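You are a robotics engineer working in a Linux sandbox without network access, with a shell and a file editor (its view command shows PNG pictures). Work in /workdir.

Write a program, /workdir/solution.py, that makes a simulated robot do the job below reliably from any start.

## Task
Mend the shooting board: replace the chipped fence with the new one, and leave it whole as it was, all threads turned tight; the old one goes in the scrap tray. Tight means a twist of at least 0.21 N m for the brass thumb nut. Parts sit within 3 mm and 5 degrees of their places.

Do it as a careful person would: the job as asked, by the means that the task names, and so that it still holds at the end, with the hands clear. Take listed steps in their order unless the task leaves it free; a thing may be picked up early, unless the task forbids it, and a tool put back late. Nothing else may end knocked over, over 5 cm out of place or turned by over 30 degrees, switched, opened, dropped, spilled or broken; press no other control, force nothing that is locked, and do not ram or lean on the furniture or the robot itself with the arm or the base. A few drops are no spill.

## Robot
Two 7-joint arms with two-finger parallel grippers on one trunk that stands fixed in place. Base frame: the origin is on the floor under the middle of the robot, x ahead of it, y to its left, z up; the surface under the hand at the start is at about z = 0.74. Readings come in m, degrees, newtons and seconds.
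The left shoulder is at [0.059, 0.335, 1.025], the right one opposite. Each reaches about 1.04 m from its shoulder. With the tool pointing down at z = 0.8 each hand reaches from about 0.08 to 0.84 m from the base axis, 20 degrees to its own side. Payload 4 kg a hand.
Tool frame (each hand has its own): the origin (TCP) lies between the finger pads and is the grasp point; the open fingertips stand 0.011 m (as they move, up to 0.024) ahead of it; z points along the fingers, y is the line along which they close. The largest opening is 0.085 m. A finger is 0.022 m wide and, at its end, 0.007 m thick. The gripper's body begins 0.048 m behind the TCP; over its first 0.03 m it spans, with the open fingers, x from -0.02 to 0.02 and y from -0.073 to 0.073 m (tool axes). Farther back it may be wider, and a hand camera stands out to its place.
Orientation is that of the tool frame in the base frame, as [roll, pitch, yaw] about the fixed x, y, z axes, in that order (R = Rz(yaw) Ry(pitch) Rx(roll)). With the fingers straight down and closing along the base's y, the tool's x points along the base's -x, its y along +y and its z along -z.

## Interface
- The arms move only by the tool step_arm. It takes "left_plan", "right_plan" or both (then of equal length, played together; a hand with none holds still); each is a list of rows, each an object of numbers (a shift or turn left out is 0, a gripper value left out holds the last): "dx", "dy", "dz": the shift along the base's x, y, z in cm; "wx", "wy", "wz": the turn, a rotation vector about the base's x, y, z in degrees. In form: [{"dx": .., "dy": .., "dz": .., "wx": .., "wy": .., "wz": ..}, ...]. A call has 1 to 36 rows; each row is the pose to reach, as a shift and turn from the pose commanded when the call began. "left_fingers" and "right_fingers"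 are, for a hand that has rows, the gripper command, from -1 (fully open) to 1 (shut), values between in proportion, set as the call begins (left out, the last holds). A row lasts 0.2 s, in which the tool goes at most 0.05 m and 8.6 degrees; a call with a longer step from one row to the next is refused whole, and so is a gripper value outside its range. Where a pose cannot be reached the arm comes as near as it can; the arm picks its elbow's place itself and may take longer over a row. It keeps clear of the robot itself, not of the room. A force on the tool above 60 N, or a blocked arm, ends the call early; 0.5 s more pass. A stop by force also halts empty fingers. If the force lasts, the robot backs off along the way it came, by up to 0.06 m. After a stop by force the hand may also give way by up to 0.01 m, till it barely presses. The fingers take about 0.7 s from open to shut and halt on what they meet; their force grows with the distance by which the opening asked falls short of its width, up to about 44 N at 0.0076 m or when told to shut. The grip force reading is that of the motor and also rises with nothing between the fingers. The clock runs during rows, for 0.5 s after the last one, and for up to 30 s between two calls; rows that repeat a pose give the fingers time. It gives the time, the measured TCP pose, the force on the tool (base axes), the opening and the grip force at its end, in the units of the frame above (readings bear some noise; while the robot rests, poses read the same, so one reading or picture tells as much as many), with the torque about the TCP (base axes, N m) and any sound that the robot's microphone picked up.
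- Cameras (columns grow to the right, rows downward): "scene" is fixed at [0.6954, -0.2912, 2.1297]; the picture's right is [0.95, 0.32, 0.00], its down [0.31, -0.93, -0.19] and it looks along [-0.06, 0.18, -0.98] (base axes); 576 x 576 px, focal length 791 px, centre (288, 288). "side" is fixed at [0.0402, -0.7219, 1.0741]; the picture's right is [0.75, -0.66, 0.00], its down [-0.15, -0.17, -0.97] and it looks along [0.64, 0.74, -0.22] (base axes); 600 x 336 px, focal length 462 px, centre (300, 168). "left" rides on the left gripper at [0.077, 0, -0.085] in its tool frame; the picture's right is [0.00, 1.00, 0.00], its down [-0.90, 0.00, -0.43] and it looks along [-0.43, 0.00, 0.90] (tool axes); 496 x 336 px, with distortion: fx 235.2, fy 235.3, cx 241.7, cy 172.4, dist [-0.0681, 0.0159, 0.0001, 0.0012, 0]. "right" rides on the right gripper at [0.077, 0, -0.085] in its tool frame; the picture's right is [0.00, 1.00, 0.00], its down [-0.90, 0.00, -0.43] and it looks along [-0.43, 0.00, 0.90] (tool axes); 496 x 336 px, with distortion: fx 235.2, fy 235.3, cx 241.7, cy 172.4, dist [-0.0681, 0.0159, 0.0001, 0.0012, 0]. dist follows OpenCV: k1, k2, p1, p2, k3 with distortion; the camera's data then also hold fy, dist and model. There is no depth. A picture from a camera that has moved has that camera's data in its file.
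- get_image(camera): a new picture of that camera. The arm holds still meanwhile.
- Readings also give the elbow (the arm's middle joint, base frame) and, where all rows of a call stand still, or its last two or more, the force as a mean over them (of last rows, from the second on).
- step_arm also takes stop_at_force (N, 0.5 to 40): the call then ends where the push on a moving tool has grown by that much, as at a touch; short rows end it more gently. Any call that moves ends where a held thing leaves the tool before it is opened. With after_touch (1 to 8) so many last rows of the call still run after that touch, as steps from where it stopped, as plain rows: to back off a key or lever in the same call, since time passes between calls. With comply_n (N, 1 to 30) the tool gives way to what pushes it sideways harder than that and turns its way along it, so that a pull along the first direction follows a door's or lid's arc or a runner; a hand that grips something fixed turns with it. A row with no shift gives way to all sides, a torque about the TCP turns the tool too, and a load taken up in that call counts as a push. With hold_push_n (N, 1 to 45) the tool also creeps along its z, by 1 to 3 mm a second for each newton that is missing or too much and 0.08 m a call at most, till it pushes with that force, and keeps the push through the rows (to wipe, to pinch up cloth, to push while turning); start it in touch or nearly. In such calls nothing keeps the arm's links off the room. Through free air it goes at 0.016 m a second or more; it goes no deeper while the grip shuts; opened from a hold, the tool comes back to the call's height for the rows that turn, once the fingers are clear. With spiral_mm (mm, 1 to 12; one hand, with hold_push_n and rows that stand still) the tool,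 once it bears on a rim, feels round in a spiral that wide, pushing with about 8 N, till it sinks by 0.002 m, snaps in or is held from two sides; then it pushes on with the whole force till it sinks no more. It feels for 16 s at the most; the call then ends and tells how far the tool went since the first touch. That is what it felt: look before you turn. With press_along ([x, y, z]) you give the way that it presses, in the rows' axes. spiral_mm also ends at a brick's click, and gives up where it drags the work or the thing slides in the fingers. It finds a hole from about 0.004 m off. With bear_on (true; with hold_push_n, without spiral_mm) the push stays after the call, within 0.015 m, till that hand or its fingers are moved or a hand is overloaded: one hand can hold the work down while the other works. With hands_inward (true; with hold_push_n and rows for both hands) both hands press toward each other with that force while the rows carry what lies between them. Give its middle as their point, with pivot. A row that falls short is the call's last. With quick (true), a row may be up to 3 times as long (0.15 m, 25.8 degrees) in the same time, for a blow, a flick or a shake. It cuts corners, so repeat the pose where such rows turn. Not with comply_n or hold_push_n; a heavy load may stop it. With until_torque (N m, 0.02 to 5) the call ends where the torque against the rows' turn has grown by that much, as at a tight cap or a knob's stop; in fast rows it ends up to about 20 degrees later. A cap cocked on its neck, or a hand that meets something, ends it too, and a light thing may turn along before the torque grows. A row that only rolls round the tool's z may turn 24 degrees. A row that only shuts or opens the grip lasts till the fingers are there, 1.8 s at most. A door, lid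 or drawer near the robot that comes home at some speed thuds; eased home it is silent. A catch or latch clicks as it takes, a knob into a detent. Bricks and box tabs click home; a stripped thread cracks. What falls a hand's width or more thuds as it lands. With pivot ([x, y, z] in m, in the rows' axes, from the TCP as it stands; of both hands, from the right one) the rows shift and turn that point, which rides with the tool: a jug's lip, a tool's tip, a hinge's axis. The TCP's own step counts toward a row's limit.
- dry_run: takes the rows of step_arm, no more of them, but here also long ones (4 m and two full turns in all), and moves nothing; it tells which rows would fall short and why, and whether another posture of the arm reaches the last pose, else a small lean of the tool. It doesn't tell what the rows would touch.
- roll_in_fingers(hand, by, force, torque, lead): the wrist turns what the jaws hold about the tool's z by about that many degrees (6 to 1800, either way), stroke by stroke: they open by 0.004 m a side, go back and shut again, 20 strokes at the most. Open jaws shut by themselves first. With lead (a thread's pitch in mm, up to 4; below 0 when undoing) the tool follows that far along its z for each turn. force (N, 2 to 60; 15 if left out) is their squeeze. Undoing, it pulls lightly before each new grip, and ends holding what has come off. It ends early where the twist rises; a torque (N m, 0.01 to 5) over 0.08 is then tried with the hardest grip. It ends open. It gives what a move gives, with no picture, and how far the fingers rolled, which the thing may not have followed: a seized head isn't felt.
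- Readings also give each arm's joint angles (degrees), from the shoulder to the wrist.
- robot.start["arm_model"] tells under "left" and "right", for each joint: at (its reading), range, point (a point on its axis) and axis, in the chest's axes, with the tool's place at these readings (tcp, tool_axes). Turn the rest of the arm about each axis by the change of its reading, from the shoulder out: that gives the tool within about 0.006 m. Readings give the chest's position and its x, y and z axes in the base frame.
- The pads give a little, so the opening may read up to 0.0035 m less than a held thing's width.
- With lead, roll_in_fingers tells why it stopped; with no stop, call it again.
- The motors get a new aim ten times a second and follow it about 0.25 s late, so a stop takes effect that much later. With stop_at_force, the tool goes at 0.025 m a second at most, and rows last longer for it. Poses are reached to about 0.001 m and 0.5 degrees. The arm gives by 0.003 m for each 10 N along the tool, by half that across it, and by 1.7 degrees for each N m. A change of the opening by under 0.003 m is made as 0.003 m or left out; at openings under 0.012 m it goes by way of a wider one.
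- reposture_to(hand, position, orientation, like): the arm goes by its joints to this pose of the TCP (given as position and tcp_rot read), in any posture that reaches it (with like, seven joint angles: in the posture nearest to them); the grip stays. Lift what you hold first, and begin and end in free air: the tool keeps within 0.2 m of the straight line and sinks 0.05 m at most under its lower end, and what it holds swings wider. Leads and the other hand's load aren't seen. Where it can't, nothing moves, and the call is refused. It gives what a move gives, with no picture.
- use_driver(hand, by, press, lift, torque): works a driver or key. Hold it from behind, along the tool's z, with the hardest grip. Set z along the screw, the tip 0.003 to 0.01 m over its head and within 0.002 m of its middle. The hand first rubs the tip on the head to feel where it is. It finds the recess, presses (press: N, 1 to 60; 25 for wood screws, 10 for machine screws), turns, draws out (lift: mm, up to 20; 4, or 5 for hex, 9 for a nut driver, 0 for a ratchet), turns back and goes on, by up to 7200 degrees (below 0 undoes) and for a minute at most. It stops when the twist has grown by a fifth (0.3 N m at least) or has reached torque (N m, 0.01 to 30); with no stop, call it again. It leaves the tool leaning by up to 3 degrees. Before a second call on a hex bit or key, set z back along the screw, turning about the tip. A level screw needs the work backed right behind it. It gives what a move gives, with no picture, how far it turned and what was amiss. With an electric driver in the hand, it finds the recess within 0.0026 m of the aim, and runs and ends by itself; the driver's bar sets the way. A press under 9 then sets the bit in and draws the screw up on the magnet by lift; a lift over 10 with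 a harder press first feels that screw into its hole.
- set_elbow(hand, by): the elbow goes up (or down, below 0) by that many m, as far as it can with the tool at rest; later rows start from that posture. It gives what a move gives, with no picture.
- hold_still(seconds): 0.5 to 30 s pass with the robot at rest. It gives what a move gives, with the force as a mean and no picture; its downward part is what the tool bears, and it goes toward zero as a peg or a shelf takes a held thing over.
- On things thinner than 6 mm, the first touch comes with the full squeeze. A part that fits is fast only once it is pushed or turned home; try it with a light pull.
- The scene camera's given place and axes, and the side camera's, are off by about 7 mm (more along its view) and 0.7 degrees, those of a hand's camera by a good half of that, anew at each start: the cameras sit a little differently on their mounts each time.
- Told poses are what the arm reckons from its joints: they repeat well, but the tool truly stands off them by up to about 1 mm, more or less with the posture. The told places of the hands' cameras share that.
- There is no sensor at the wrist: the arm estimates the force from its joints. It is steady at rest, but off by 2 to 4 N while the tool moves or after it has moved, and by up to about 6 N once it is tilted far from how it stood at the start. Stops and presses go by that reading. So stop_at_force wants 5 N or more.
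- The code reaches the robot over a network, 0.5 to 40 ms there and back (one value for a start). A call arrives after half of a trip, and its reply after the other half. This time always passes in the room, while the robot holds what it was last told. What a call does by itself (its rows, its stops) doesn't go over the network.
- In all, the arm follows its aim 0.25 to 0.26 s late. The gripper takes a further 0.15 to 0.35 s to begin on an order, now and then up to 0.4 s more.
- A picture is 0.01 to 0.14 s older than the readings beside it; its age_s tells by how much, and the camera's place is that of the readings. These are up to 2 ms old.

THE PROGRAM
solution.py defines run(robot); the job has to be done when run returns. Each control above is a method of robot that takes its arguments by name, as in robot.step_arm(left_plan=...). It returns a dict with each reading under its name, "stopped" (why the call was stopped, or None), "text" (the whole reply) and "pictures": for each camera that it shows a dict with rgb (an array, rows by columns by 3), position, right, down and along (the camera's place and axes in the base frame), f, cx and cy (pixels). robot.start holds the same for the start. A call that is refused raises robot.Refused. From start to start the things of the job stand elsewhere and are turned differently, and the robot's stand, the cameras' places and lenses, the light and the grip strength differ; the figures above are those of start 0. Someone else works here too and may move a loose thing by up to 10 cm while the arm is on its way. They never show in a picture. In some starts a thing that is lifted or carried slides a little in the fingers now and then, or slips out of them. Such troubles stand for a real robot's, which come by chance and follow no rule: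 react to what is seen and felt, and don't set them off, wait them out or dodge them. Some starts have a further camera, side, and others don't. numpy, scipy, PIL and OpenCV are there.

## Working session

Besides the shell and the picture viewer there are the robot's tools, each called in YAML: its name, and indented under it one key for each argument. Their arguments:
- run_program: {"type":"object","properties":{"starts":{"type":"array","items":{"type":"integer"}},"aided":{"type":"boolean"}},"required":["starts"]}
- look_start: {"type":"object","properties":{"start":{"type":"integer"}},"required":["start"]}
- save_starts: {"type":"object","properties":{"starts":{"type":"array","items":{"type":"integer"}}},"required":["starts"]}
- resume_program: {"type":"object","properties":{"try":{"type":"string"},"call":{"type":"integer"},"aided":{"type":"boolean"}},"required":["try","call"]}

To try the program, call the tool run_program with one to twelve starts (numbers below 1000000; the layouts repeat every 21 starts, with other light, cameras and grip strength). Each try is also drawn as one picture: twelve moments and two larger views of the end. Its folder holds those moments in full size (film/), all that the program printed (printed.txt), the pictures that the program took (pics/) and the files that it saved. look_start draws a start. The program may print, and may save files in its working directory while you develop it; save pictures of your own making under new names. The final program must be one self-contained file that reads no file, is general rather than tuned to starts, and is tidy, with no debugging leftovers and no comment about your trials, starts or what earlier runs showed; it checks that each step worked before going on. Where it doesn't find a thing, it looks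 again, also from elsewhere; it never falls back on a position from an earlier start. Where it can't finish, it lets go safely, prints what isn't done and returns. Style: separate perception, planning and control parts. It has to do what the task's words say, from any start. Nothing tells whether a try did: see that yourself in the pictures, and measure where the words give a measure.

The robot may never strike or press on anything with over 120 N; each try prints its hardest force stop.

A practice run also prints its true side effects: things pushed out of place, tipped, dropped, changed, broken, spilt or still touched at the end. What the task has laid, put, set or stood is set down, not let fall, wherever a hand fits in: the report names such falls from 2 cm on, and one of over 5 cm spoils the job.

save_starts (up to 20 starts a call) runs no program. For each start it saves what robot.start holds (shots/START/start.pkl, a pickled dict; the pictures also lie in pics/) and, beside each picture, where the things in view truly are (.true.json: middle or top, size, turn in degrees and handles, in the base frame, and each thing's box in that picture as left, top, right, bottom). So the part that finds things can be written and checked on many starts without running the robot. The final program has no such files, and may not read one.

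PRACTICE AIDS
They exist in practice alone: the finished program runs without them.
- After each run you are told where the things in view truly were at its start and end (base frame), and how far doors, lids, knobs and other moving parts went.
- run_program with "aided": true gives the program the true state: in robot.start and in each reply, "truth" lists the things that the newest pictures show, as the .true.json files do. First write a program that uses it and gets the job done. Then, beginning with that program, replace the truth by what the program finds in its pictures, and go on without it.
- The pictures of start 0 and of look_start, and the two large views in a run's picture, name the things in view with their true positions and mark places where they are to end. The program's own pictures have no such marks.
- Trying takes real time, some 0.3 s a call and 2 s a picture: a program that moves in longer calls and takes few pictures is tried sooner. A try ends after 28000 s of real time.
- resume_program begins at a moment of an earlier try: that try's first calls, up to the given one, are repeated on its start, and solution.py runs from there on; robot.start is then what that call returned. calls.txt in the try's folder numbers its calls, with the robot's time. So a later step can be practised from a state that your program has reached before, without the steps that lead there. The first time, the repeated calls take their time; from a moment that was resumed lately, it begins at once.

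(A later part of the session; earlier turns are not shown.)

```bash
cd /workdir && cat src/p1_geometry.py src/p2_perception.py
```

```text
"""Mend a shooting board: swap its chipped fence for the new one and tighten the thumb nuts again.

The file has five parts: geometry, perception (pictures to poses), planning (poses to hand paths),
control (hand paths to robot calls) and the job itself. Lengths are in metres, angles in degrees.
"""
import contextlib
import functools
import itertools

import cv2
import numpy as np
from scipy.optimize import least_squares
from scipy.spatial import ConvexHull
from scipy.spatial.transform import Rotation

# ======================================================================================================
# Geometry
# ======================================================================================================
# A pose is a 4 x 4 matrix. A thing's frame lies in the middle of its underside, z up, x along a fence.

TABLE_Z = 0.74
UP = np.array([0.0, 0.0, 1.0])


def pose(position=(0, 0, 0), rotation=None):
    matrix = np.eye(4)
    matrix[:3, 3] = position
    if rotation is not None:
        matrix[:3, :3] = rotation.as_matrix()
    return matrix


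def spin(axis, angle):
    return pose(rotation=Rotation.from_euler(axis, angle, degrees=True))


def level(x, y, z, yaw=0.0):
    return pose((x, y, z)) @ spin("z", yaw)


def inverse(frame):
    return np.linalg.inv(frame)


def place_of(frame):
    return frame[:3, 3].copy()


def tilt_of(frame):
    return np.degrees(np.arccos(np.clip(frame[2, 2], -1, 1)))


def bearing(direction):
    return np.degrees(np.arctan2(direction[1], direction[0]))


def yaw_of(frame):
    return bearing(frame[:, 0])


def wrap(angle, period=360.0):
    return (angle + period / 2) % period - period / 2


def transform(frame, points):
    return np.asarray(points) @ frame[:3, :3].T + frame[:3, 3]


def difference(frame, origin):
    """Shift and rotation vector, in base axes, that lead from origin to frame."""
    turn = Rotation.from_matrix(frame[:3, :3] @ origin[:3, :3].T).as_rotvec(degrees=True)
    return np.concatenate([frame[:3, 3] - origin[:3, 3], turn])


def is_near(frame, other, distance, angle=180):
    step = difference(frame, other)
    return np.linalg.norm(step[:3]) < distance and np.linalg.norm(step[3:]) <= angle


def displaced(frame, step):
    """The frame after a shift and a turn about its own origin, both in base axes."""
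    moved = frame.copy()
    moved[:3, 3] += step[:3]
    if len(step) == 6:
        moved[:3, :3] = Rotation.from_rotvec(step[3:], degrees=True).as_matrix() @ frame[:3, :3]
    return moved


def raised(frame, height):
    return displaced(frame, UP * height)


def rectangle(x0, x1, y0, y1):
    return np.array([[x0, y0], [x1, y0], [x1, y1], [x0, y1]])


def oblong(length, width):
    return rectangle(-length / 2, length / 2, -width / 2, width / 2)


def circle(radius, centre=(0, 0), corners=24):
    angles = np.linspace(0, 2 * np.pi, corners, endpoint=False)
    return np.column_stack([np.cos(angles), np.sin(angles)]) * radius + centre


def turned_about(frame, point, rotation):
    """A frame with this rotation in which a point, given in the frame's own axes, stays where it is."""
    return pose(transform(frame, point)) @ rotation @ pose(-np.asarray(point))


def half_planes(polygon):
    """Outward normals and offsets of the sides of a counter-clockwise convex polygon."""
    outward = (np.roll(polygon, -1, axis=0) - polygon)[:, ::-1] * (1, -1)
    outward /= np.linalg.norm(outward, axis=1)[:, None]
    return outward, (outward * polygon).sum(axis=1)


class Slab:
    """An upright convex prism. One without a colour is a bore or a mark, of which only the rims show.

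    weight is how much its edges count when it is looked for in a picture.
    """

    def __init__(self, polygon, bottom, top, colour=None, weight=1.0):
        self.polygon, self.bottom, self.top, self.colour, self.weight = polygon, bottom, top, colour, weight
        self.corners = np.array([(*corner, z) for z in (bottom, top) for corner in polygon])
        outward, offsets = half_planes(polygon)
        self.normals = np.vstack([np.column_stack([outward, np.zeros(len(outward))]), UP, -UP])
        self.offsets = np.concatenate([offsets, [top, -bottom]])

    def edges(self):
        """Each edge's start and run, the normals of the two faces that meet in it and their runs from it."""
        count, rise = len(self.polygon), UP * (self.top - self.bottom)
        feet, breadth = self.corners[:count], np.ptp(self.polygon, axis=0).min()
        for index, foot in enumerate(feet):
            run, side = feet[(index + 1) % count] - foot, self.normals[index]
            for start, cap, wall in ((foot, -UP, rise), (foot + rise, UP, -rise)):
                yield start, run, (cap, side if self.colour else cap), (-side * breadth, wall)
            if self.colour:
                yield foot, rise, (self.normals[(index - 1) % count], side), (feet[index - 1] - foot, run)

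    def blocks(self, eye, points, margin):
        """Which lines of sight from eye to points pass through the slab, grown by margin."""
        rate = (points - eye) @ self.normals.T
        rate[np.abs(rate) < 1e-12] = 1e-12
        crossing = (self.offsets + margin - self.normals @ eye) / rate
        enter = np.where(rate < 0, crossing, 0.0).max(axis=1)
        leave = np.where(rate > 0, crossing, 1.0).min(axis=1)
        return np.maximum(enter, 0.0) < np.minimum(leave, 1.0)


class Shape:
    """Slabs, with points sampled along their edges."""

    def __init__(self, slabs, spacing):
        self.solids = [slab for slab in slabs if slab.colour]
        self.corners = np.vstack([slab.corners for slab in self.solids])
        samples = []
        for slab in slabs:
            for start, run, faces, spans in slab.edges():
                length = np.linalg.norm(run)
                count = max(1, round(length / spacing))
                samples += [(start + run * (index + 0.5) / count, run / length, faces, spans, slab.weight,
                             slab.colour or "") for index in range(count)]
        self.points, self.tangents, self.faces, self.spans, self.weights, self.colours = map(np.array, zip(*samples))
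        self.sharp = (self.faces[:, 0] * self.faces[:, 1]).sum(axis=1) < 0.5
        self.rounded = ~self.sharp & (self.colours != "")

    def blocks(self, frame, eye, points, margin):
        to_local = inverse(frame)
        eye, points = transform(to_local, eye), transform(to_local, points)
        return np.any([slab.blocks(eye, points, margin) for slab in self.solids], axis=0)


class Terrain:
    """The heights of the table and of things on it, given as (kind, pose) pairs, as seen from above."""

    def __init__(self, things):
        self.plateaus = []
        for kind, frame in things:
            for slab in kind.shape.solids:
                corners = transform(frame, slab.corners)
                flat = np.unique(corners[:, :2].round(4), axis=0)
                outline = flat[ConvexHull(flat).vertices]
                self.plateaus.append((flat.min(axis=0), flat.max(axis=0), *half_planes(outline), corners[:, 2].max()))

    def heights(self, points, margin=0.0):
        """The greatest height within margin of each point."""
        flat, heights = np.asarray(points)[:, :2], np.full(len(points), TABLE_Z)
        for low, high, outward, offsets, top in self.plateaus:
            near = np.flatnonzero(((flat > low - margin) & (flat < high + margin)).all(axis=1))
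            near = near[(flat[near] @ outward.T < offsets + margin).all(axis=1)]
            heights[near] = np.maximum(heights[near], top)
        return heights

    def rise_for(self, points, margin):
        """How far points must rise to be above everything within margin; negative if they are."""
        return (self.heights(points, margin) - points[:, 2]).max()


# ======================================================================================================
# Perception
# ======================================================================================================

# Surfaces as log brightness, log red/green and log green/blue, each less that of the table top.
PALETTE = {
    "table": (0.0, 0.0, 0.0),
    "wood": (0.75, 0.165, 0.34),
    "white": (1.05, 0.02, 0.06),
    "pale": (1.05, 0.08, 0.20),
    "grey": (0.25, 0.07, 0.14),
    "brown": (0.0, 0.30, 0.25),
    "brass": (0.4, 0.23, 0.72),
    "red": (0.1, 0.85, 0.07),
}
GAMMA = 2.2
PALETTE_SPREAD = np.array([0.4, 0.05, 0.07])
WORK_AREA = ((0.15, 1.05), (-0.75, 0.6))
STUD_SPAN = 0.10
STUD_LINE = (0.03, -0.07)    # the middle between the studs, in the board's frame
STUD_TOP = 0.082
BOARD_TOP = 0.032
TRAY_FLOOR = 0.006
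PITCH = 0.00125
COLLAR = 0.006               # height of the narrow collar under a thumb nut's head
NUT_TILTS = (0, 46, 90, 180)    # a nut rests upright, on collar and rim, on its rim or upside down


class Kind:
    """A kind of thing: its size and shape, and the turn after which it looks the same (0 if round).

    falls are the attitudes, besides the upright one, in which it is looked for after a fall.
    """

    def __init__(self, name, size, slabs, period, falls=(), middle=None, spacing=0.004):
        self.name, self.period, self.falls = name, period, falls
        self.length, self.width, self.height = size
        self.middle = UP * (middle or self.height / 2)
        self.shape = Shape(slabs, spacing)

    def resting(self, x, y, z, attitude):
        """The pose in this attitude with its middle over (x, y) and its lowest point at z."""
        frame = pose((x, y, 0)) @ attitude @ pose(-self.middle)
        return raised(frame, z - self.lowest_z(frame))

    def lowest_z(self, frame):
        return transform(frame, self.shape.corners)[:, 2].min()


def drilled_block(name, size, colour):
    holes = [Slab(circle(0.0046, (x, 0), 16), 0, size[2]) for x in (-STUD_SPAN / 2, STUD_SPAN / 2)]
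    falls = [spin("y", pitch) @ spin("x", roll) for pitch in (0, -12, 12, -25, 25) for roll in (0, 90, -35, 35)]
    return Kind(name, size, [Slab(oblong(*size[:2]), 0, size[2], colour)] + holes, 180, falls[1:], spacing=0.003)


def thumb_nut():
    slabs = [Slab(circle(0.0147), COLLAR, 0.017, "brass"), Slab(circle(0.009, corners=16), 0, COLLAR, "brass", 0.6),
             Slab(circle(0.00435, corners=16), 0, 0.017)]
    falls = [spin("y", 180)] + [spin("z", yaw) @ spin("y", tilt)
                                for tilt in NUT_TILTS[1:3] for yaw in range(0, 360, 30)]
    return Kind("thumb nut", (0.0293, 0.0293, 0.017), slabs, 0, falls, middle=0.0115)


def shooting_board():
    runway = Slab(rectangle(-0.12, -0.06, -0.165, 0.165), 0, 0.02, "white", 0.1)
    deck = Slab(rectangle(-0.06, 0.12, -0.165, 0.165), 0, BOARD_TOP, "wood")
    studs = [Slab(circle(0.004, np.add(STUD_LINE, (x, 0)), 8), BOARD_TOP, STUD_TOP, "grey", 0)
             for x in (-STUD_SPAN / 2, STUD_SPAN / 2)]
    screws = [Slab(circle(0.004, (x, y), 10), BOARD_TOP, BOARD_TOP, weight=0.5)
              for x in (-0.04, 0.10) for y in (-0.145, 0.145)]
    return Kind("shooting board", (0.24, 0.33, BOARD_TOP), [runway, deck, *studs, *screws], 360)


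def scrap_tray():
    walls = [oblong(0.23, 0.007) + (0, side * 0.0565) for side in (-1, 1)]
    walls += [oblong(0.007, 0.106) + (side * 0.1115, 0) for side in (-1, 1)]
    floor = Slab(oblong(0.23, 0.12), 0, TRAY_FLOOR, "red", 0.1)
    return Kind("scrap tray", (0.23, 0.12, 0.032), [floor] + [Slab(wall, 0, 0.032, "red") for wall in walls], 180)


BOARD, TRAY, NUT = shooting_board(), scrap_tray(), thumb_nut()
OLD_FENCE = drilled_block("chipped fence", (0.178, 0.038, 0.024), "grey")
NEW_FENCE = drilled_block("new fence", (0.178, 0.038, 0.024), "pale")
BAR = drilled_block("clamping bar", (0.144, 0.026, 0.014), "brown")


def fingertip(opening):
    """How far the fingertips stand ahead of the TCP; they swing forward as they close."""
    return np.sqrt(0.0573 ** 2 - (opening / 2 - 0.0054) ** 2) - 0.0328


def finger_slabs(opening):
    """Generous boxes round both fingers, in the tool frame."""
    gap, tip = opening / 2, fingertip(opening)
    slabs = []
    for depth, inner, outer, back, front in ((0.011, gap, gap + 0.008, tip - 0.038, tip),
                                             (0.008, gap + 0.004, gap + 0.019, -0.06, tip - 0.014),
                                             (0.019, gap / 2 + 0.005, gap + 0.013, -0.08, tip - 0.042),
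                                             (0.014, gap, gap + 0.036, -0.06, tip - 0.047),
                                             (0.014, gap, 0.075, -0.09, tip - 0.058)):
        slabs += [Slab(rectangle(-depth, depth, inner, outer), back, front),
                  Slab(rectangle(-depth, depth, -outer, -inner), back, front)]
    return slabs


def coolest_dim_tone(tones):
    """The tone of the table top, which is dim and cooler in colour than anything on it."""
    dim = tones[(tones[..., 0] > np.log(35)) & (tones[..., 0] < np.log(110))]
    if not len(dim):
        return np.array([np.log(60), 0, 0])
    warmth = dim[:, 1] + dim[:, 2]
    return np.median(dim[warmth < np.percentile(warmth, 15) + 0.1], axis=0)


class View:
    """A picture and its camera. For a hand's camera, tool and opening tell where the fingers are.

    Colours are judged against the table's; where the picture shows too little of it, against table_tone.
    """

    def __init__(self, picture, mount=np.eye(4), tool=None, opening=None, table_tone=None):
        self.rgb = picture["rgb"].astype(np.float32)
        self.told = pose(picture["position"])
        axes = np.column_stack([picture["right"], picture["down"], picture["along"]])
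        self.told[:3, :3] = Rotation.from_matrix(axes).as_matrix()
        self.camera = self.told @ mount
        self.focal = np.array([picture["f"], picture.get("fy", picture["f"])])
        self.centre = np.array([picture["cx"], picture["cy"]]) - 0.5
        self.distortion = picture.get("dist", (0, 0, 0, 0, 0))
        self.tool, self.opening = tool, opening
        red, green, blue = np.moveaxis((self.rgb / 255) ** GAMMA, 2, 0)    # blur moves no edge in linear light
        self.opponent = np.dstack([(red + green + blue) / 3, red - green, (red + green) / 2 - blue])
        smooth = cv2.GaussianBlur(self.rgb, (0, 0), 1.0) + 4
        tones = np.log(np.dstack([smooth.mean(axis=2), smooth[..., 0] / smooth[..., 1],
                                  smooth[..., 1] / smooth[..., 2]]))
        self.table_tone = coolest_dim_tone(tones)
        if table_tone is not None and (self.table_tone - table_tone)[1:].sum() > 0.06:
            self.table_tone = table_tone
        misfits = np.array([(((tones - self.table_tone - tone) / PALETTE_SPREAD) ** 2).sum(axis=2)
                            for tone in PALETTE.values()])
        self.masks = dict(zip(PALETTE, misfits - misfits.min(axis=0) < 1.0))

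    def project(self, points):
        local = transform(inverse(self.camera), points)
        depth = np.maximum(local[:, 2], 1e-3)
        x, y = np.clip(local[:, 0] / depth, -2, 2), np.clip(local[:, 1] / depth, -2, 2)
        k1, k2, p1, p2, k3 = self.distortion
        r2 = x * x + y * y
        radial = 1 + r2 * (k1 + r2 * (k2 + r2 * k3))
        return np.column_stack([x * radial + 2 * p1 * x * y + p2 * (r2 + 2 * x * x),
                                y * radial + 2 * p2 * x * y + p1 * (r2 + 2 * y * y)]) * self.focal + self.centre

    def sees(self, points, others=(), border=4):
        """Which points lie in the picture, hidden neither by the fingers nor by others, (kind, pose) pairs."""
        pixels, eye = self.project(points), place_of(self.camera)
        seen = np.all((pixels > border) & (pixels < np.array(self.rgb.shape[1::-1]) - 1 - border), axis=1)
        if self.tool is not None and seen.any():
            to_tool = inverse(self.tool)
            local = transform(to_tool, points[seen])
            seen[seen] = ~np.any([slab.blocks(transform(to_tool, eye), local, 0.001)
                                  for slab in finger_slabs(self.opening)], axis=0)
        for kind, frame in others:
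            seen &= ~kind.shape.blocks(frame, eye, points, 0.0015)
        return seen

    def colour_at(self, points, colour, others=()):
        """For each point 1 if it has the colour, -1 if it has another, 0 if it cannot be seen."""
        seen = self.sees(points, others, border=1)
        column, row = np.rint(self.project(points[seen])).astype(int).T
        votes = np.zeros(len(points), np.float32)
        votes[seen] = 2.0 * self.masks[colour][row, column] - 1
        return votes

    def edge_offsets(self, pixels, normals, darkening, reach):
        """Distance along each normal to the likeliest edge within reach pixels; NaN where there is none.

        Where darkening is set, only edges count that get darker along the normal.
        """
        steps = np.arange(-reach - 2, reach + 2.01, 0.5)
        tangents = normals[:, ::-1] * (1, -1)
        profiles = 0
        for aside in (-1, 0, 1):
            grid = ((pixels + aside * tangents)[:, None] + steps[:, None] * normals[:, None]).astype(np.float32)
            profiles = profiles + cv2.remap(self.opponent, grid[..., 0], grid[..., 1], cv2.INTER_CUBIC,
                                            borderMode=cv2.BORDER_REPLICATE) / 3
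        slope = (profiles[:, 3:-1] + profiles[:, 4:] - profiles[:, 1:-3] - profiles[:, :-4]) / 3
        to_grey_levels = 255 / GAMMA * np.maximum(profiles[..., 0].mean(axis=1), 0.005) ** (1 / GAMMA - 1)
        strength = np.linalg.norm(slope, axis=2) * to_grey_levels[:, None]
        strength[darkening[:, None] & (slope[..., 0] > 0)] = 0
        before, here, after = strength[:, :-2], strength[:, 1:-1], strength[:, 2:]
        steps = steps[3:-3]
        merit = np.where((here > before) & (here >= after) & (here > 3.0),
                         np.sqrt(here) * np.exp(-(steps / reach) ** 2), 0)
        rows, best = np.arange(len(pixels)), merit.argmax(axis=1)
        before, here, after = before[rows, best], here[rows, best], after[rows, best]
        offsets = steps[best] + 0.25 * (after - before) / np.maximum(2 * here - before - after, 1e-6)
        return np.where(merit[rows, best] > 0, offsets, np.nan)


class Fit:
    """A fitted pose, with the shares of its lengthwise and crosswise outline that lie on edges, of its lit
    faces that have the thing's colour and of its surroundings that have it too."""

    def __init__(self, frame, supports=(0.0,), colour=0.0, spill=0.0):
        self.frame, self.colour, self.spill = frame, colour, spill
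        self.support, self.lengthwise_support = min(supports), supports[0]
        self.good = self.support > 0.6 and colour > 0.5
        self.merit = self.support + 0.5 * (colour - spill)


class Outline:
    """The edge points of a thing that a camera sees, with their pixels, image normals and weights.

    At creases, a shaded face lies beyond the edge along the normal.
    """

    def __init__(self, view, kind, frame, others):
        shape, eye = kind.shape, place_of(view.camera)
        facing = np.einsum("nfk,nk->nf", shape.faces, transform(inverse(frame), eye) - shape.points) > 0
        keep = facing.any(axis=1) & ~(shape.rounded & facing.all(axis=1)) & (shape.weights > 0)
        points = transform(frame, shape.points[keep])
        keep[keep] = view.sees(points, others) & ~shape.blocks(frame, eye, points, -0.0003)
        facing, sharp, spans = facing[keep], shape.sharp[keep], shape.spans[keep] @ frame[:3, :3].T
        self.points = transform(frame, shape.points[keep])
        self.pixels = view.project(self.points)
        tangents = view.project(self.points + 1e-4 * shape.tangents[keep] @ frame[:3, :3].T) - self.pixels
        normals = tangents[:, ::-1] * (-1, 1) / np.maximum(np.linalg.norm(tangents, axis=1), 1e-9)[:, None]
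        breadths = np.column_stack([((view.project(self.points + spans[:, face]) - self.pixels) * normals).sum(axis=1)
                                    for face in (0, 1)])
        upness = shape.faces[keep] @ frame[2, :3]
        lit = facing & (upness > 0.4)
        blurred = sharp & (facing & (np.abs(breadths) > 0.4) & (np.abs(breadths) < 3)).any(axis=1)
        self.weights = shape.weights[keep] * np.where(lit.any(axis=1), 1, 0.3) * np.where(blurred, 0.1, 1)
        self.creases = facing.all(axis=1) & (np.ptp(upness, axis=1) > 0.6) & (np.abs(breadths) >= 3).all(axis=1)
        shaded = breadths[np.arange(len(breadths)), upness.argmin(axis=1)]
        self.normals = normals * np.where(shaded < 0, -1, 1)[:, None]
        self.lengthwise = np.abs(shape.tangents[keep, 0]) > 0.7
        self._kind, self._frame, self._keep, self._lit = kind, frame, keep, lit & sharp[:, None]

    def colour_shares(self, view, others):
        """The shares of the lit faces and of the background next to them that have the thing's colours."""
        shape, frame, eye = self._kind.shape, self._frame, place_of(view.camera)
        rows, faces = np.nonzero(self._lit)
        index = np.flatnonzero(self._keep)[rows]
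        inside = transform(frame, shape.points[index] + 0.15 * shape.spans[index, faces])
        beside = transform(frame, shape.points[index] + 0.004 * shape.faces[index, 1 - faces])
        free = ~shape.blocks(frame, eye, eye + 2 * (beside - eye), 0.002)
        shares = []
        for spots, colours in ((inside, shape.colours[index]), (beside[free], shape.colours[index][free])):
            votes = np.concatenate([[]] + [view.colour_at(spots[colours == colour], colour, others)
                                           for colour in set(colours)])
            shares.append((votes > 0).sum() / max((votes != 0).sum(), 4))
        return shares


def fit_pose(view, kind, guess, spread, others=(), reaches=(10, 7, 5, 3, 2, 2)):
    """Move a thing from guess until its outline lies on the picture's edges.

    spread is how far the guess may be off: along and about the thing's own x, y and z.
    """
    axes = np.kron(np.eye(2), guess[:3, :3].T)
    prior = axes.T @ np.diag(1 / np.square(spread)) @ axes
    frame = guess
    for reach in reaches:
        outline = Outline(view, kind, frame, others)
        points, weights = outline.points, outline.weights
        if len(points) < 12:
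            return Fit(frame)
        offsets = view.edge_offsets(outline.pixels, outline.normals, outline.creases, reach)
        found, offsets = np.isfinite(offsets), np.nan_to_num(offsets)
        pull = np.column_stack([((view.project(points + 1e-5 * axis) - outline.pixels) * outline.normals).sum(axis=1)
                                for axis in np.eye(3)]) / 1e-5
        jacobian = np.hstack([pull, np.radians(np.cross(points - place_of(frame), pull))])
        step, strayed = np.zeros(6), difference(frame, guess)
        for scale in (reach / 2, reach / 4, reach / 6):
            trust = found * weights / (1 + ((offsets - jacobian @ step) / scale) ** 2) ** 2 / (reach / 3) ** 2
            step = np.linalg.solve(jacobian.T @ (trust[:, None] * jacobian) + prior,
                                   jacobian.T @ (trust * offsets) - prior @ strayed)
        frame = displaced(frame, step)
    on_edge = found & (np.abs(offsets - jacobian @ step) < 0.9)
    groups = (outline.lengthwise, ~outline.lengthwise) if kind.period else (weights > 0,)
    supports = [weights[on_edge & group].sum() / max(weights[group].sum(), 6.0) for group in groups]
    return Fit(frame, supports, *outline.colour_shares(view, others))


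def best_fit(fits):
    return max(fits, key=lambda fit: fit.merit, default=Fit(None))


def likely_places(view, kind, top, others, count=3):
    """Positions and yaws, best first, where the colours at this height match a thing seen from above."""
    cell = 0.004 if kind.width > 0.1 else 0.002
    xs, ys = np.arange(*WORK_AREA[0], cell), np.arange(*WORK_AREA[1], cell)
    grid = np.stack(np.meshgrid(xs, ys, [top], indexing="ij"), axis=-1).reshape(-1, 3)
    slabs = [slab for slab in kind.shape.solids if slab.weight > 0]
    votes = {colour: view.colour_at(grid, colour, others).reshape(len(xs), len(ys))
             for colour in {slab.colour for slab in slabs}}
    half = int(np.hypot(kind.length, kind.width) / 2 / cell) + 6
    best, best_yaw = np.full((len(xs), len(ys)), -np.inf), np.zeros((len(xs), len(ys)))
    for yaw in np.arange(0, max(kind.period, 1), 5.0):
        score = 0
        for colour, vote in votes.items():
            inside = np.zeros((2 * half + 1, 2 * half + 1), np.uint8)
            for slab in slabs:
                corners = slab.polygon @ spin("z", yaw)[:2, :2].T / cell + half
                if slab.colour == colour:
                    cv2.fillConvexPoly(inside, np.rint(corners[:, ::-1] * 16).astype(np.int32), 1, shift=4)
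            around = cv2.dilate(inside, np.ones((9, 9), np.uint8)) - inside
            kernel = (inside / inside.sum() - 0.5 * around / around.sum()).astype(np.float32)
            score = score + cv2.filter2D(vote, -1, kernel, borderType=cv2.BORDER_CONSTANT) / len(votes)
        best_yaw[score > best] = yaw
        best = np.maximum(best, score)
    places = []
    while len(places) < count and best.max() > max(0.1, 0.6 * places[0][2] if places else 0):
        i, j = np.unravel_index(best.argmax(), best.shape)
        places.append((np.array([xs[i], ys[j], top]), best_yaw[i, j], best.max()))
        best[np.hypot(*np.meshgrid(xs - xs[i], ys - ys[j], indexing="ij")) < max(kind.width, kind.length / 2)] = 0
    return [place[:2] for place in places]


def settled(kind, frame):
    """The fitted pose, put exactly into an attitude of rest if it is near one."""
    if kind is NUT:
        tilt = min(NUT_TILTS + (tilt_of(frame),), key=lambda rest: abs(rest - tilt_of(frame)) - 14 * (rest in NUT_TILTS))
        return turned_about(frame, kind.middle, spin("z", bearing(frame[:, 2])) @ spin("y", tilt))
    yaw, pitch, roll = Rotation.from_matrix(frame[:3, :3]).as_euler("ZYX", degrees=True)
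    if abs(pitch) < 2 and abs(wrap(roll, 90)) < 8 or not kind.falls:
        pitch, roll = 0, roll - wrap(roll, 90)
    return turned_about(frame, kind.middle, spin("z", yaw) @ spin("y", pitch) @ spin("x", wrap(roll + 1, 180) - 1))


def grounded(kind, frame, eye, terrain):
    """The fitted pose, slid along the line of sight onto what bears the thing if that is near."""
    rise = terrain.rise_for(transform(frame, kind.shape.points), -0.002)
    sight = transform(frame, kind.middle) - eye
    return displaced(frame, sight * rise / sight[2]) if abs(rise) < 0.004 else frame


def discover(view, kind, others):
    """Search a picture for a thing, wherever and however it may lie. Returns the best fit."""
    eye, terrain = place_of(view.camera), Terrain(others)
    turn = 15 if kind is NUT else 6 if kind.falls else 1
    spread = (0.008, 0.008, 0.008, turn, turn, max(turn, 4))
    spots = []
    for point, yaw in likely_places(view, kind, TABLE_Z + kind.height + 0.015 * bool(kind.falls), others):
        for height in (0, BOARD_TOP, 0.056, STUD_TOP)[:4 if kind.falls else 1]:
            x, y, _ = eye + (point - eye) * (TABLE_Z + height + kind.height - eye[2]) / (point[2] - eye[2])
            if terrain.heights([(x, y)], kind.length / 2)[0] > TABLE_Z + height - 0.015:
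                spots.append((x, y, TABLE_Z + height, yaw))
    fits = []
    for attitudes in ([np.eye(4)], kind.falls):
        guesses = [kind.resting(x, y, z, spin("z", yaw) @ attitude) for x, y, z, yaw in spots for attitude in attitudes]
        trials = [(fit_pose(view, kind, guess, spread, others), guess) for guess in guesses]
        trials.sort(key=lambda trial: -trial[0].lengthwise_support)
        fits += [fit for fit, _ in trials]
        fits += [fit_pose(view, kind, guess @ pose((share * kind.length, 0, 0)), spread, others)
                 for _, guess in trials[:3] for share in (-0.08, -0.04, 0.04, 0.08)]
        if best_fit(fits).support > 0.9 and best_fit(fits).colour > 0.8:
            break
    return best_fit(fits)


def calibrate_mount(views, frames):
    """How a hand's camera really sits, from the board's fitted pose in views from several sides.

    Returns the correction to the camera's told pose, the board's pose and the largest misfit left.
    """
    sightings = [(view.told, inverse(view.camera) @ frame) for view, frame in zip(views, frames)]
    noise = np.repeat([0.0005, 0.15], 3)

    def unpack(values):
        return displaced(np.eye(4), values[:6]), level(values[6], values[7], TABLE_Z, values[8])

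    def misfits(values):
        mount, board = unpack(values)
        middle = pose((*STUD_LINE, BOARD_TOP))
        errors = [difference(told @ mount @ seen @ middle, board @ middle) / noise for told, seen in sightings]
        return np.concatenate(errors + [values[:6] / np.repeat([0.005, 0.5], 3)])

    start = np.concatenate([np.zeros(6), place_of(frames[0])[:2], [yaw_of(frames[0])]])
    result = least_squares(misfits, start, x_scale=[0.001] * 3 + [0.1] * 3 + [0.001, 0.001, 0.1], loss="soft_l1",
                           f_scale=2)
    return *unpack(result.x), np.abs(result.fun[:-6]).max()
```

```bash
cd /workdir && cat src/p3_planning.py src/p4_control.py
```

```text
# ======================================================================================================
# Planning
# ======================================================================================================
# A hand's heading is the direction of its camera side. It is kept near the direction away from the
# shoulder, where the last joint has room both ways. Leaning tips the fingers toward the heading, which
# brings the wrist back within reach. A grip is the tool's pose in the frame of what it holds.

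CLEAR_Z = TABLE_Z + 0.107    # nothing on the board stands higher
GRIP_DEPTH = 0.016           # from the TCP to the middle of what the pads touch
LEANS = (0, 8, 15, 25, -20, 40, 55, 68)


def tool_pose(point, heading, lean=0.0):
    """The tool pointing down with its grip at point."""
    return level(*point, heading) @ spin("y", -lean) @ spin("x", 180) @ pose((0, 0, -GRIP_DEPTH))


def heading_of(tool):
    return bearing(tool[:, 1]) + 90


def tool_round(point, heading, lean, width, sink=0.009):
    """The tool pose with the pads on both sides of a point and their lowest corner sink below it."""
    reach = (fingertip(width) - GRIP_DEPTH) * np.cos(np.radians(lean)) + 0.011 * np.sin(np.radians(abs(lean)))
    return tool_pose(point + UP * (reach - sink), heading, lean)


@functools.lru_cache(maxsize=None)
def _hand_points(millimetres):
    body = [Slab(oblong(0.04, 0.146), -0.078, -0.048), Slab(oblong(0.08, 0.1), -0.14, -0.078),
            Slab(oblong(0.1, 0.1), -0.3, -0.14), Slab(rectangle(0.04, 0.1, -0.045, 0.045), -0.11, -0.07)]
    grids = []
    for slabs, spacing in ((finger_slabs(millimetres / 1000), 0.008), (body[:1], 0.01), (body[1:], 0.025)):
        for slab in slabs:
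            ticks = [np.linspace(low, high, int(np.ceil((high - low) / spacing)) + 1)
                     for low, high in zip(slab.corners.min(axis=0), slab.corners.max(axis=0))]
            grids.append(np.stack(np.meshgrid(*ticks), axis=-1).reshape(-1, 3))
    return np.vstack(grids)


def hand_points(*openings):
    """Points that fill the fingers at these openings, the gripper's body and its camera, in the tool frame."""
    return np.vstack([_hand_points(round(opening * 1000)) for opening in openings])


class Arm:
    """What one arm can reach."""

    def __init__(self, start, name):
        model = start["arm_model"][name]
        chest = pose(start["chest position"])
        chest[:3, :3] = np.array(start["chest axes"]).T
        self.shoulder, elbow, wrist = transform(chest, model["point"])[[1, 3, 5]]
        self.span = np.linalg.norm(elbow - self.shoulder) + np.linalg.norm(wrist - elbow) - 0.02
        self.wrist_to_tcp = np.linalg.norm(transform(chest, model["tcp"]) - wrist)
        self.roll_sign = -np.sign(np.dot(model["axis"][6], model["tool_axes"][2]))

    def reaches(self, tool):
        wrist = transform(tool, (0, 0, -self.wrist_to_tcp))
        across = max(0.0, 0.15 - wrist[1] * np.sign(self.shoulder[1]))    # the trunk is in the way there
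        return wrist[0] > 0.15 + min(0.8 * across, 0.2) and 0.3 < np.linalg.norm(wrist - self.shoulder) <= self.span

    def can_work(self, tool):
        """Whether the arm can come down to this pose with room to spare in its last joint."""
        return abs(self.twist(tool)) < 155 and self.reaches(tool) and self.reaches(raised(tool, 0.06))

    def azimuth(self, frame):
        return bearing(place_of(frame) - self.shoulder)

    def twist(self, tool):
        """How far the hand is turned from the direction away from the shoulder."""
        return wrap(heading_of(tool) - self.azimuth(tool))

    def handiest(self, kind, frame, grip):
        """Of the poses in which a thing looks the same as at frame, the one that twists the wrist least."""
        twist = self.twist(frame @ grip)
        period = kind.period or (0 if abs(frame[2, 2]) > 0.99 else 360)
        turn = spin("z", (wrap(twist, period) if period else 0.0) - twist)
        return turned_about(frame, kind.middle, turn @ pose(-place_of(frame)) @ frame)

    def viewpoint(self, kind, frame, distance):
        """A tool pose that points at a thing from this distance, or from as near as the arm gets."""
        azimuth = self.azimuth(frame)
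        along = azimuth + wrap(yaw_of(frame) - azimuth, 180) if kind.period else azimuth
        stances = [(along, lean, 0) for lean in (0, 8, 15, 25)] + [(azimuth, lean, 0) for lean in (15, 25, 40)]
        stances += [(azimuth, 55, farther) for farther in (0, 0.05, 0.1, 0.2)]
        tools = (tool_pose(transform(frame, kind.middle), heading, lean) @ pose((0, 0, -distance - farther))
                 for heading, lean, farther in stances)
        return next((tool for tool in tools if self.reaches(tool)), None)

    def strokes_for(self, frame):
        """The lean and grip for turning a nut at this pose, and how far the hand can swing either way."""
        for lean in (0, 15, 25):
            grip = tool_round(NUT.middle, 0, lean, NUT.width)
            middle = self.handiest(NUT, frame, grip)
            swings = [swing for swing in range(45, 121, 5)
                      if self.reaches(raised(middle, 0.01) @ spin("z", swing) @ grip)]
            if swings and self.reaches(raised(middle, 0.04) @ grip):
                return lean, grip, max(swings)
        return None


def has_room(arm, tool, width, terrain, margin=0.002):
    """Whether a hand that holds something this wide can be at this pose and let go there."""
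    return arm.can_work(tool) and terrain.rise_for(transform(tool, hand_points(width + 0.01)), margin) < 0.002


def tool_to_place(arm, kind, frame, grip, width, terrain):
    """A tool pose that sets a held thing down at this pose or at one that looks the same; None if there is none."""
    tools = (place @ grip for place in (arm.handiest(kind, frame, grip), frame))
    return next((tool for tool in tools if has_room(arm, tool, width, terrain)), None)


class Grasp:
    """A way to take a thing: the tool's pose and lean, the opening before and after, and the grip it gives."""

    def __init__(self, tool, lean, opening, width, frame):
        self.tool, self.lean, self.opening, self.width = tool, lean, opening, width
        self.grip = inverse(frame) @ tool


def sides_to_grip(arm, kind, frame):
    """Headings with which the fingers close on a thing's sides, each with its pose and width once squeezed."""
    if kind is NUT and abs(frame[2, 2]) > 0.99:
        tilt = spin("y", 0 if frame[2, 2] > 0 else 180)
        return [(heading, turned_about(frame, kind.middle, spin("z", heading) @ tilt), kind.width)
                for heading in arm.azimuth(frame) + np.arange(-120, 121, 30)]
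    heading, width = bearing(frame[:, 2]), kind.width
    if kind is not NUT:
        heading, pitch, roll = Rotation.from_matrix(frame[:3, :3]).as_euler("ZYX", degrees=True)
        roll = round(roll / 90) * 90
        frame = turned_about(frame, kind.middle, spin("z", heading) @ spin("y", pitch) @ spin("x", roll))
        width = kind.height if roll % 180 else kind.width
    return [(heading, frame, width), (heading + 180, frame, width)]


def grasps(arm, kind, frame, terrain):
    """The ways in which a thing can be taken where it lies, handiest first."""
    options = itertools.product(sides_to_grip(arm, kind, frame),
                                (0, 0.02, -0.02, 0.045, -0.045)[:1 if kind is NUT else 5],
                                LEANS if kind is NUT else LEANS[:-1],
                                ((0.009, 0.018, 0), (0.009, 0.008, 2), (0.001, 0.012, 3)))

    def awkwardness(option):
        (heading, _, _), shift, lean, (_, _, cramp) = option
        return abs(wrap(heading - arm.azimuth(frame))) / 70 + abs(shift) / 0.015 + abs(lean) / 20 + cramp

    for (heading, squeezed, width), shift, lean, (sink, slack, _) in sorted(options, key=awkwardness):
        tool = tool_round(transform(squeezed, kind.middle + (shift, 0, 0)), heading, lean, width, sink)
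        if arm.can_work(tool):
            opening = np.ptp(transform(frame, kind.shape.corners) @ tool[:3, 1]) + slack
            rise = max(0.0, terrain.rise_for(transform(tool, hand_points(opening, width)), 0.0015) + 0.0025)
            if rise <= sink:
                yield Grasp(raised(tool, rise), lean, opening, width, squeezed)


def better_attitudes(kind, frame):
    """Attitudes in which to set a thing down, best first, so that it is no worse off than at frame.

    A nut comes upright by quarter turns. A block on its side is leant over until it falls flat.
    """
    if kind is NUT:
        return [spin("y", tilt) for tilt in (0, 90, 180) if tilt < tilt_of(frame) + 50]
    return [spin("x", roll) for roll in (0, 50, -50)]


def free_spots(kind, terrain, board, wish):
    """Level poses on the deck or on the table before it, nearest to a point first, with room around them."""
    offsets = np.mgrid[-30:31, -40:41].reshape(2, -1).T * 0.015
    footing = np.column_stack([oblong(max(0.8 * kind.length, 0.05), 0.05), np.zeros(4)])
    for x, y in wish[:2] + offsets[np.argsort(np.linalg.norm(offsets, axis=1))]:
        z = terrain.heights([(x, y)])[0]
        spot = level(x, y, z, yaw_of(board))
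        if 0.29 < x - kind.length / 2 and x + kind.length / 2 < board[0, 3] + 0.13 and abs(y) < 0.55 \
                and min(z - TABLE_Z, abs(z - TABLE_Z - BOARD_TOP)) < 0.003 \
                and terrain.heights(transform(spot, footing)).min() > z - 0.002 \
                and terrain.rise_for(transform(spot, kind.shape.points), 0.02) < 0.002:
            yield spot


def turning_spots(arm, terrain, spots):
    """Those spots, each with a heading, at which the hand can lean far enough to give a nut a quarter turn."""
    for spot in spots:
        for twist in (60, 90, 30, -60):
            station = level(*place_of(spot), arm.azimuth(spot) + twist)
            if all(has_room(arm, station @ tool_round(UP * 0.014, 0, lean, NUT.width), 0.045, terrain, 0.02)
                   for lean in (-20, 70, 25)):
                yield station
                break


def drag_for(arm, kind, frame, terrain):
    """A tool pose with the shut fingers on a thing's top, and a shift that takes it to where it can be gripped."""
    top = np.append(transform(frame, kind.middle)[:2], transform(frame, kind.shape.corners)[:, 2].max())
    headings = [heading for heading, _, _ in sides_to_grip(arm, kind, frame)] + [arm.azimuth(frame)]
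    tools = (tool_round(top, heading, lean, 0, 0) for lean in (0, 15, 25, 40, 55) for heading in headings)
    tool = next((tool for tool in tools if has_room(arm, tool, -0.01, terrain, 0.001)), None)
    for distance, angle in itertools.product((0.04, 0.08), range(0, 360, 30)) if tool is not None else ():
        shift = spin("z", arm.azimuth(frame) + 180 + angle)[:3, 0] * distance
        way = [displaced(frame, shift * share) for share in (0.2, 0.6, 1)]
        if all(abs(terrain.rise_for(transform(place, kind.shape.points), -0.002)) < 0.004 for place in way) \
                and all(any(grasps(arm, kind, place, terrain)) for place in way[1:]):
            return tool, shift
    return None


def straight_path(start, goal, step=0.04, turn_step=8.0, swing=None):
    """Tool poses along a line; swing is the change of heading where the short way round is not meant."""
    if swing is None:
        swing = wrap(heading_of(goal) - heading_of(start))
    rest = difference(displaced(goal, [0, 0, 0, 0, 0, -swing]), start)
    rows = int(np.ceil(max(np.linalg.norm(rest[:3]) / step,
                           (abs(swing) + np.linalg.norm(rest[3:])) / turn_step, 1)))
    return [displaced(displaced(start, rest * share), [0, 0, 0, 0, 0, swing * share])
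            for share in np.arange(1, rows + 1) / rows]


def arched_path(stations, needs, sag):
    """Tool poses that follow stations, rising in steps to the heights that these need and sinking after them.

    With sag they keep as low as the lower end; without, no lower than the stations.
    """
    needs = np.maximum(needs, min(stations[0][2, 3], stations[-1][2, 3]))
    needs = np.minimum(np.maximum.accumulate(needs), np.maximum.accumulate(needs[::-1])[::-1])
    path = [stations[0]]
    for before, after, need in zip(stations, stations[1:], np.maximum(needs[:-1], needs[1:])):
        corner, end = (raised(tool, need - tool[2, 3]) if sag or need > tool[2, 3] else tool
                       for tool in (before, after))
        if abs(corner[2, 3] - path[-1][2, 3]) > 0.005:
            path += straight_path(path[-1], corner, 0.02)
        path.append(end)
    return path[1:]


def screw_path(start, centre, angle, rise=0.0, turn_step=8.0):
    """Tool poses that turn by angle about the upright through centre, rising evenly."""
    rows = max(1, int(np.ceil(abs(angle) / turn_step)))
    return [level(centre[0], centre[1], rise * share, angle * share) @ pose((-centre[0], -centre[1], 0)) @ start
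            for share in np.arange(1, rows + 1) / rows]


def wiggle_path(start, radius, twist, rows=24):
    """Small widening circles and twists at one height, to find a hole by feel."""
    path = []
    for row in range(1, rows + 1):
        size, phase = min(1.0, row / (0.6 * rows)), 2 * np.pi * row
        path.append(displaced(start, size * np.array([radius * np.cos(phase / 6.5), radius * np.sin(phase / 6.5),
                                                      0, 0, 0, twist * np.sin(phase / 10)])))
    return path + [start, start]


# ======================================================================================================
# Control
# ======================================================================================================

class Trouble(Exception):
    """A step did not work; a fresh attempt may."""


class FellShort(Trouble):
    """A hand did not get to the end of its way."""


class Hand:
    """One arm with its gripper and camera. frame is the measured tool pose, aim the commanded one.

    surroundings(thing) gives the terrain without that thing.
    """

    ROW_KEYS = ("dx", "dy", "dz", "wx", "wy", "wz")
    FULL_OPENING = 0.085
    BERTH = 0.016

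    def __init__(self, robot, name, surroundings):
        self.robot, self.name, self.surroundings = robot, name, surroundings
        self.arm = Arm(robot.start, name)
        self._read(robot.start)
        self.aim = self.frame
        self.mount, self.calibrated, self.table_tone = np.eye(4), False, None
        self.load, self.width = None, 0.0

    def _read(self, reply):
        def reading(key):
            return reply[f"{self.name}_{key}"]

        self.frame = pose(reading("position"), Rotation.from_euler("xyz", reading("tcp_rot"), degrees=True))
        self.opening, self.roll = reading("opening"), reading("joint angles")[6]
        self.force, self.torque = np.array(reading("force")), np.array(reading("ft_torque"))

    def look(self):
        picture = self.robot.get_image(camera=self.name)["pictures"][self.name]
        view = View(picture, self.mount, self.frame, self.opening, self.table_tone)
        self.table_tone = view.table_tone
        return view

    def holds(self):
        return -0.004 < self.opening - self.width < 0.003

    def presses(self):
        return np.linalg.norm(self.force) > 8

    def lag(self):
        """How far the tool stays above where it was sent."""
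        return self.frame[2, 3] - self.aim[2, 3]

    def follow(self, path, opening=None, **options):
        """Run along a path of tool poses. Returns False if the move ended early or fell short."""
        if opening is not None:
            options[f"{self.name}_fingers"] = float(np.clip(1 - 2 * opening / self.FULL_OPENING, -1, 1))
        finished = True
        while path and finished:
            part, path = path[:36], path[36:]
            rows = [dict(zip(self.ROW_KEYS, map(float, difference(frame, self.aim) * np.repeat([100, 1], 3))))
                    for frame in part]
            reply = self.robot.step_arm(**{f"{self.name}_plan": rows}, **options)
            self._read(reply)
            finished = not reply["stopped"] and is_near(self.frame, part[-1], 0.008, 5)
            held_back = not reply["stopped"] and self.presses()
            self.aim = part[-1] if finished or held_back else self._stop_on([self.aim] + part)
        if self.load is not None and not self.holds():
            dropped, self.load = self.load, None
            dropped.lose()
            raise Trouble(f"the {dropped.kind.name} left the fingers")
        return finished

    def _stop_on(self, path):
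        """After a stop the commanded pose lies on the path, as far along as the tool got."""
        def distance(frame):
            return np.linalg.norm(difference(frame, self.frame) * np.repeat([1, 0.001], 3))

        end = min(range(len(path)), key=lambda index: distance(path[index]))
        nearby = [displaced(path[end], difference(neighbour, path[end]) * share)
                  for neighbour in path[max(end - 1, 0):end + 2] for share in np.linspace(0, 1, 21)]
        nearest = min(nearby, key=distance)
        return nearest if distance(nearest) < 0.003 else self.frame

    def move(self, goal, step=0.04, **options):
        return self.follow(straight_path(self.aim, goal, step) + [goal], **options)

    def set_fingers(self, opening):
        self.follow([self.aim], opening)

    def back_off(self, distance):
        self.move(self.aim @ pose((0, 0, -distance)), step=0.015)

    def _clearing(self, opening=None):
        """A function that tells how far a tool pose must rise for the hand and its load to pass over things.

        A long load gets more room, since an end of it may dip.
        """
        terrain, load = self.surroundings(self.load), self.load
        bodies = [(hand_points(self.opening, opening or self.opening), self.BERTH)]
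        if load is not None:
            bodies.append((transform(load.local, load.kind.shape.points), self.BERTH + 0.1 * load.kind.length))
        return lambda tool: max(terrain.rise_for(transform(tool, points), self.BERTH) + room for points, room in bodies)

    def above(self, tool, opening=None):
        """The tool pose, raised if need be so that the hand and its load are clear of everything."""
        return raised(tool, max(0.0, self._clearing(opening)(tool)))

    def travel(self, goal, opening=None):
        """Go as near above goal as is clear, over everything between, turning the way the last joint allows.

        A load is carried low, so that it cannot fall far; the empty hand goes high on all but short ways.
        In the free air at the end, aim is set right by the measured pose.
        """
        by_joint = self.arm.azimuth(self.aim) + self.arm.roll_sign * self.roll
        heading = by_joint + wrap(heading_of(self.aim) - by_joint)
        swing = self.arm.azimuth(goal) + self.arm.twist(goal) - heading
        rise_for, goal, loaded = self._clearing(opening), self.above(goal, opening), self.load is not None
        stations = [self.aim] + straight_path(self.aim, goal, 0.02 if loaded else 0.04, swing=swing)
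        needs = np.array([tool[2, 3] + rise_for(tool) for tool in stations])
        if not loaded and np.linalg.norm(difference(goal, self.aim)[:2]) > 0.05:
            needs = np.maximum(needs, CLEAR_Z + fingertip(0))
        path = arched_path(stations, needs, sag=loaded)
        if not self.follow(path + straight_path(path[-1], goal, 0.02), opening) or self.presses():
            raise FellShort(f"the {self.name} hand did not get to where it was sent")
        self.aim = displaced(goal, difference(self.frame, goal) * (0.5 if is_near(self.frame, goal, 0.003, 2) else 1))

    def grip(self, width):
        """Close the fingers; tells whether something this wide is between them."""
        self.width = width
        self.set_fingers(0.0)
        return self.holds()

    def release(self):
        """Open the fingers a little; what they held then lies where it is."""
        if self.load is not None:
            self.load.put_at(self.load.frame)
            self.load = None
        self.set_fingers(self.width + 0.011)

    def ease_down(self, depth):
        """Go down in small steps so that nothing is pressed hard. Returns False if the way is blocked."""
        floor = self.aim[2, 3] - depth
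        while self.aim[2, 3] > floor + 1e-6:
            self.follow([raised(self.aim, -min(0.0015, self.aim[2, 3] - floor))])
            if self.lag() > 0.0017:
                return False
        return True

    def wiggle(self, radius, twist):
        """Feel round while pressing lightly; tells whether the load sank."""
        height = self.frame[2, 3]
        self.follow(wiggle_path(raised(self.aim, self.lag() - 0.0027), radius, twist))
        return self.frame[2, 3] < height - 0.001

    def comes_up(self):
        """Pull gently; tells whether the load follows. If it does not, the pull is taken off again."""
        start, height = self.aim, self.frame[2, 3]
        self.move(raised(start, 0.004 + self.lag()), step=0.002)
        if self.frame[2, 3] - height > 0.002:
            return True
        self.move(start)
        return False
```

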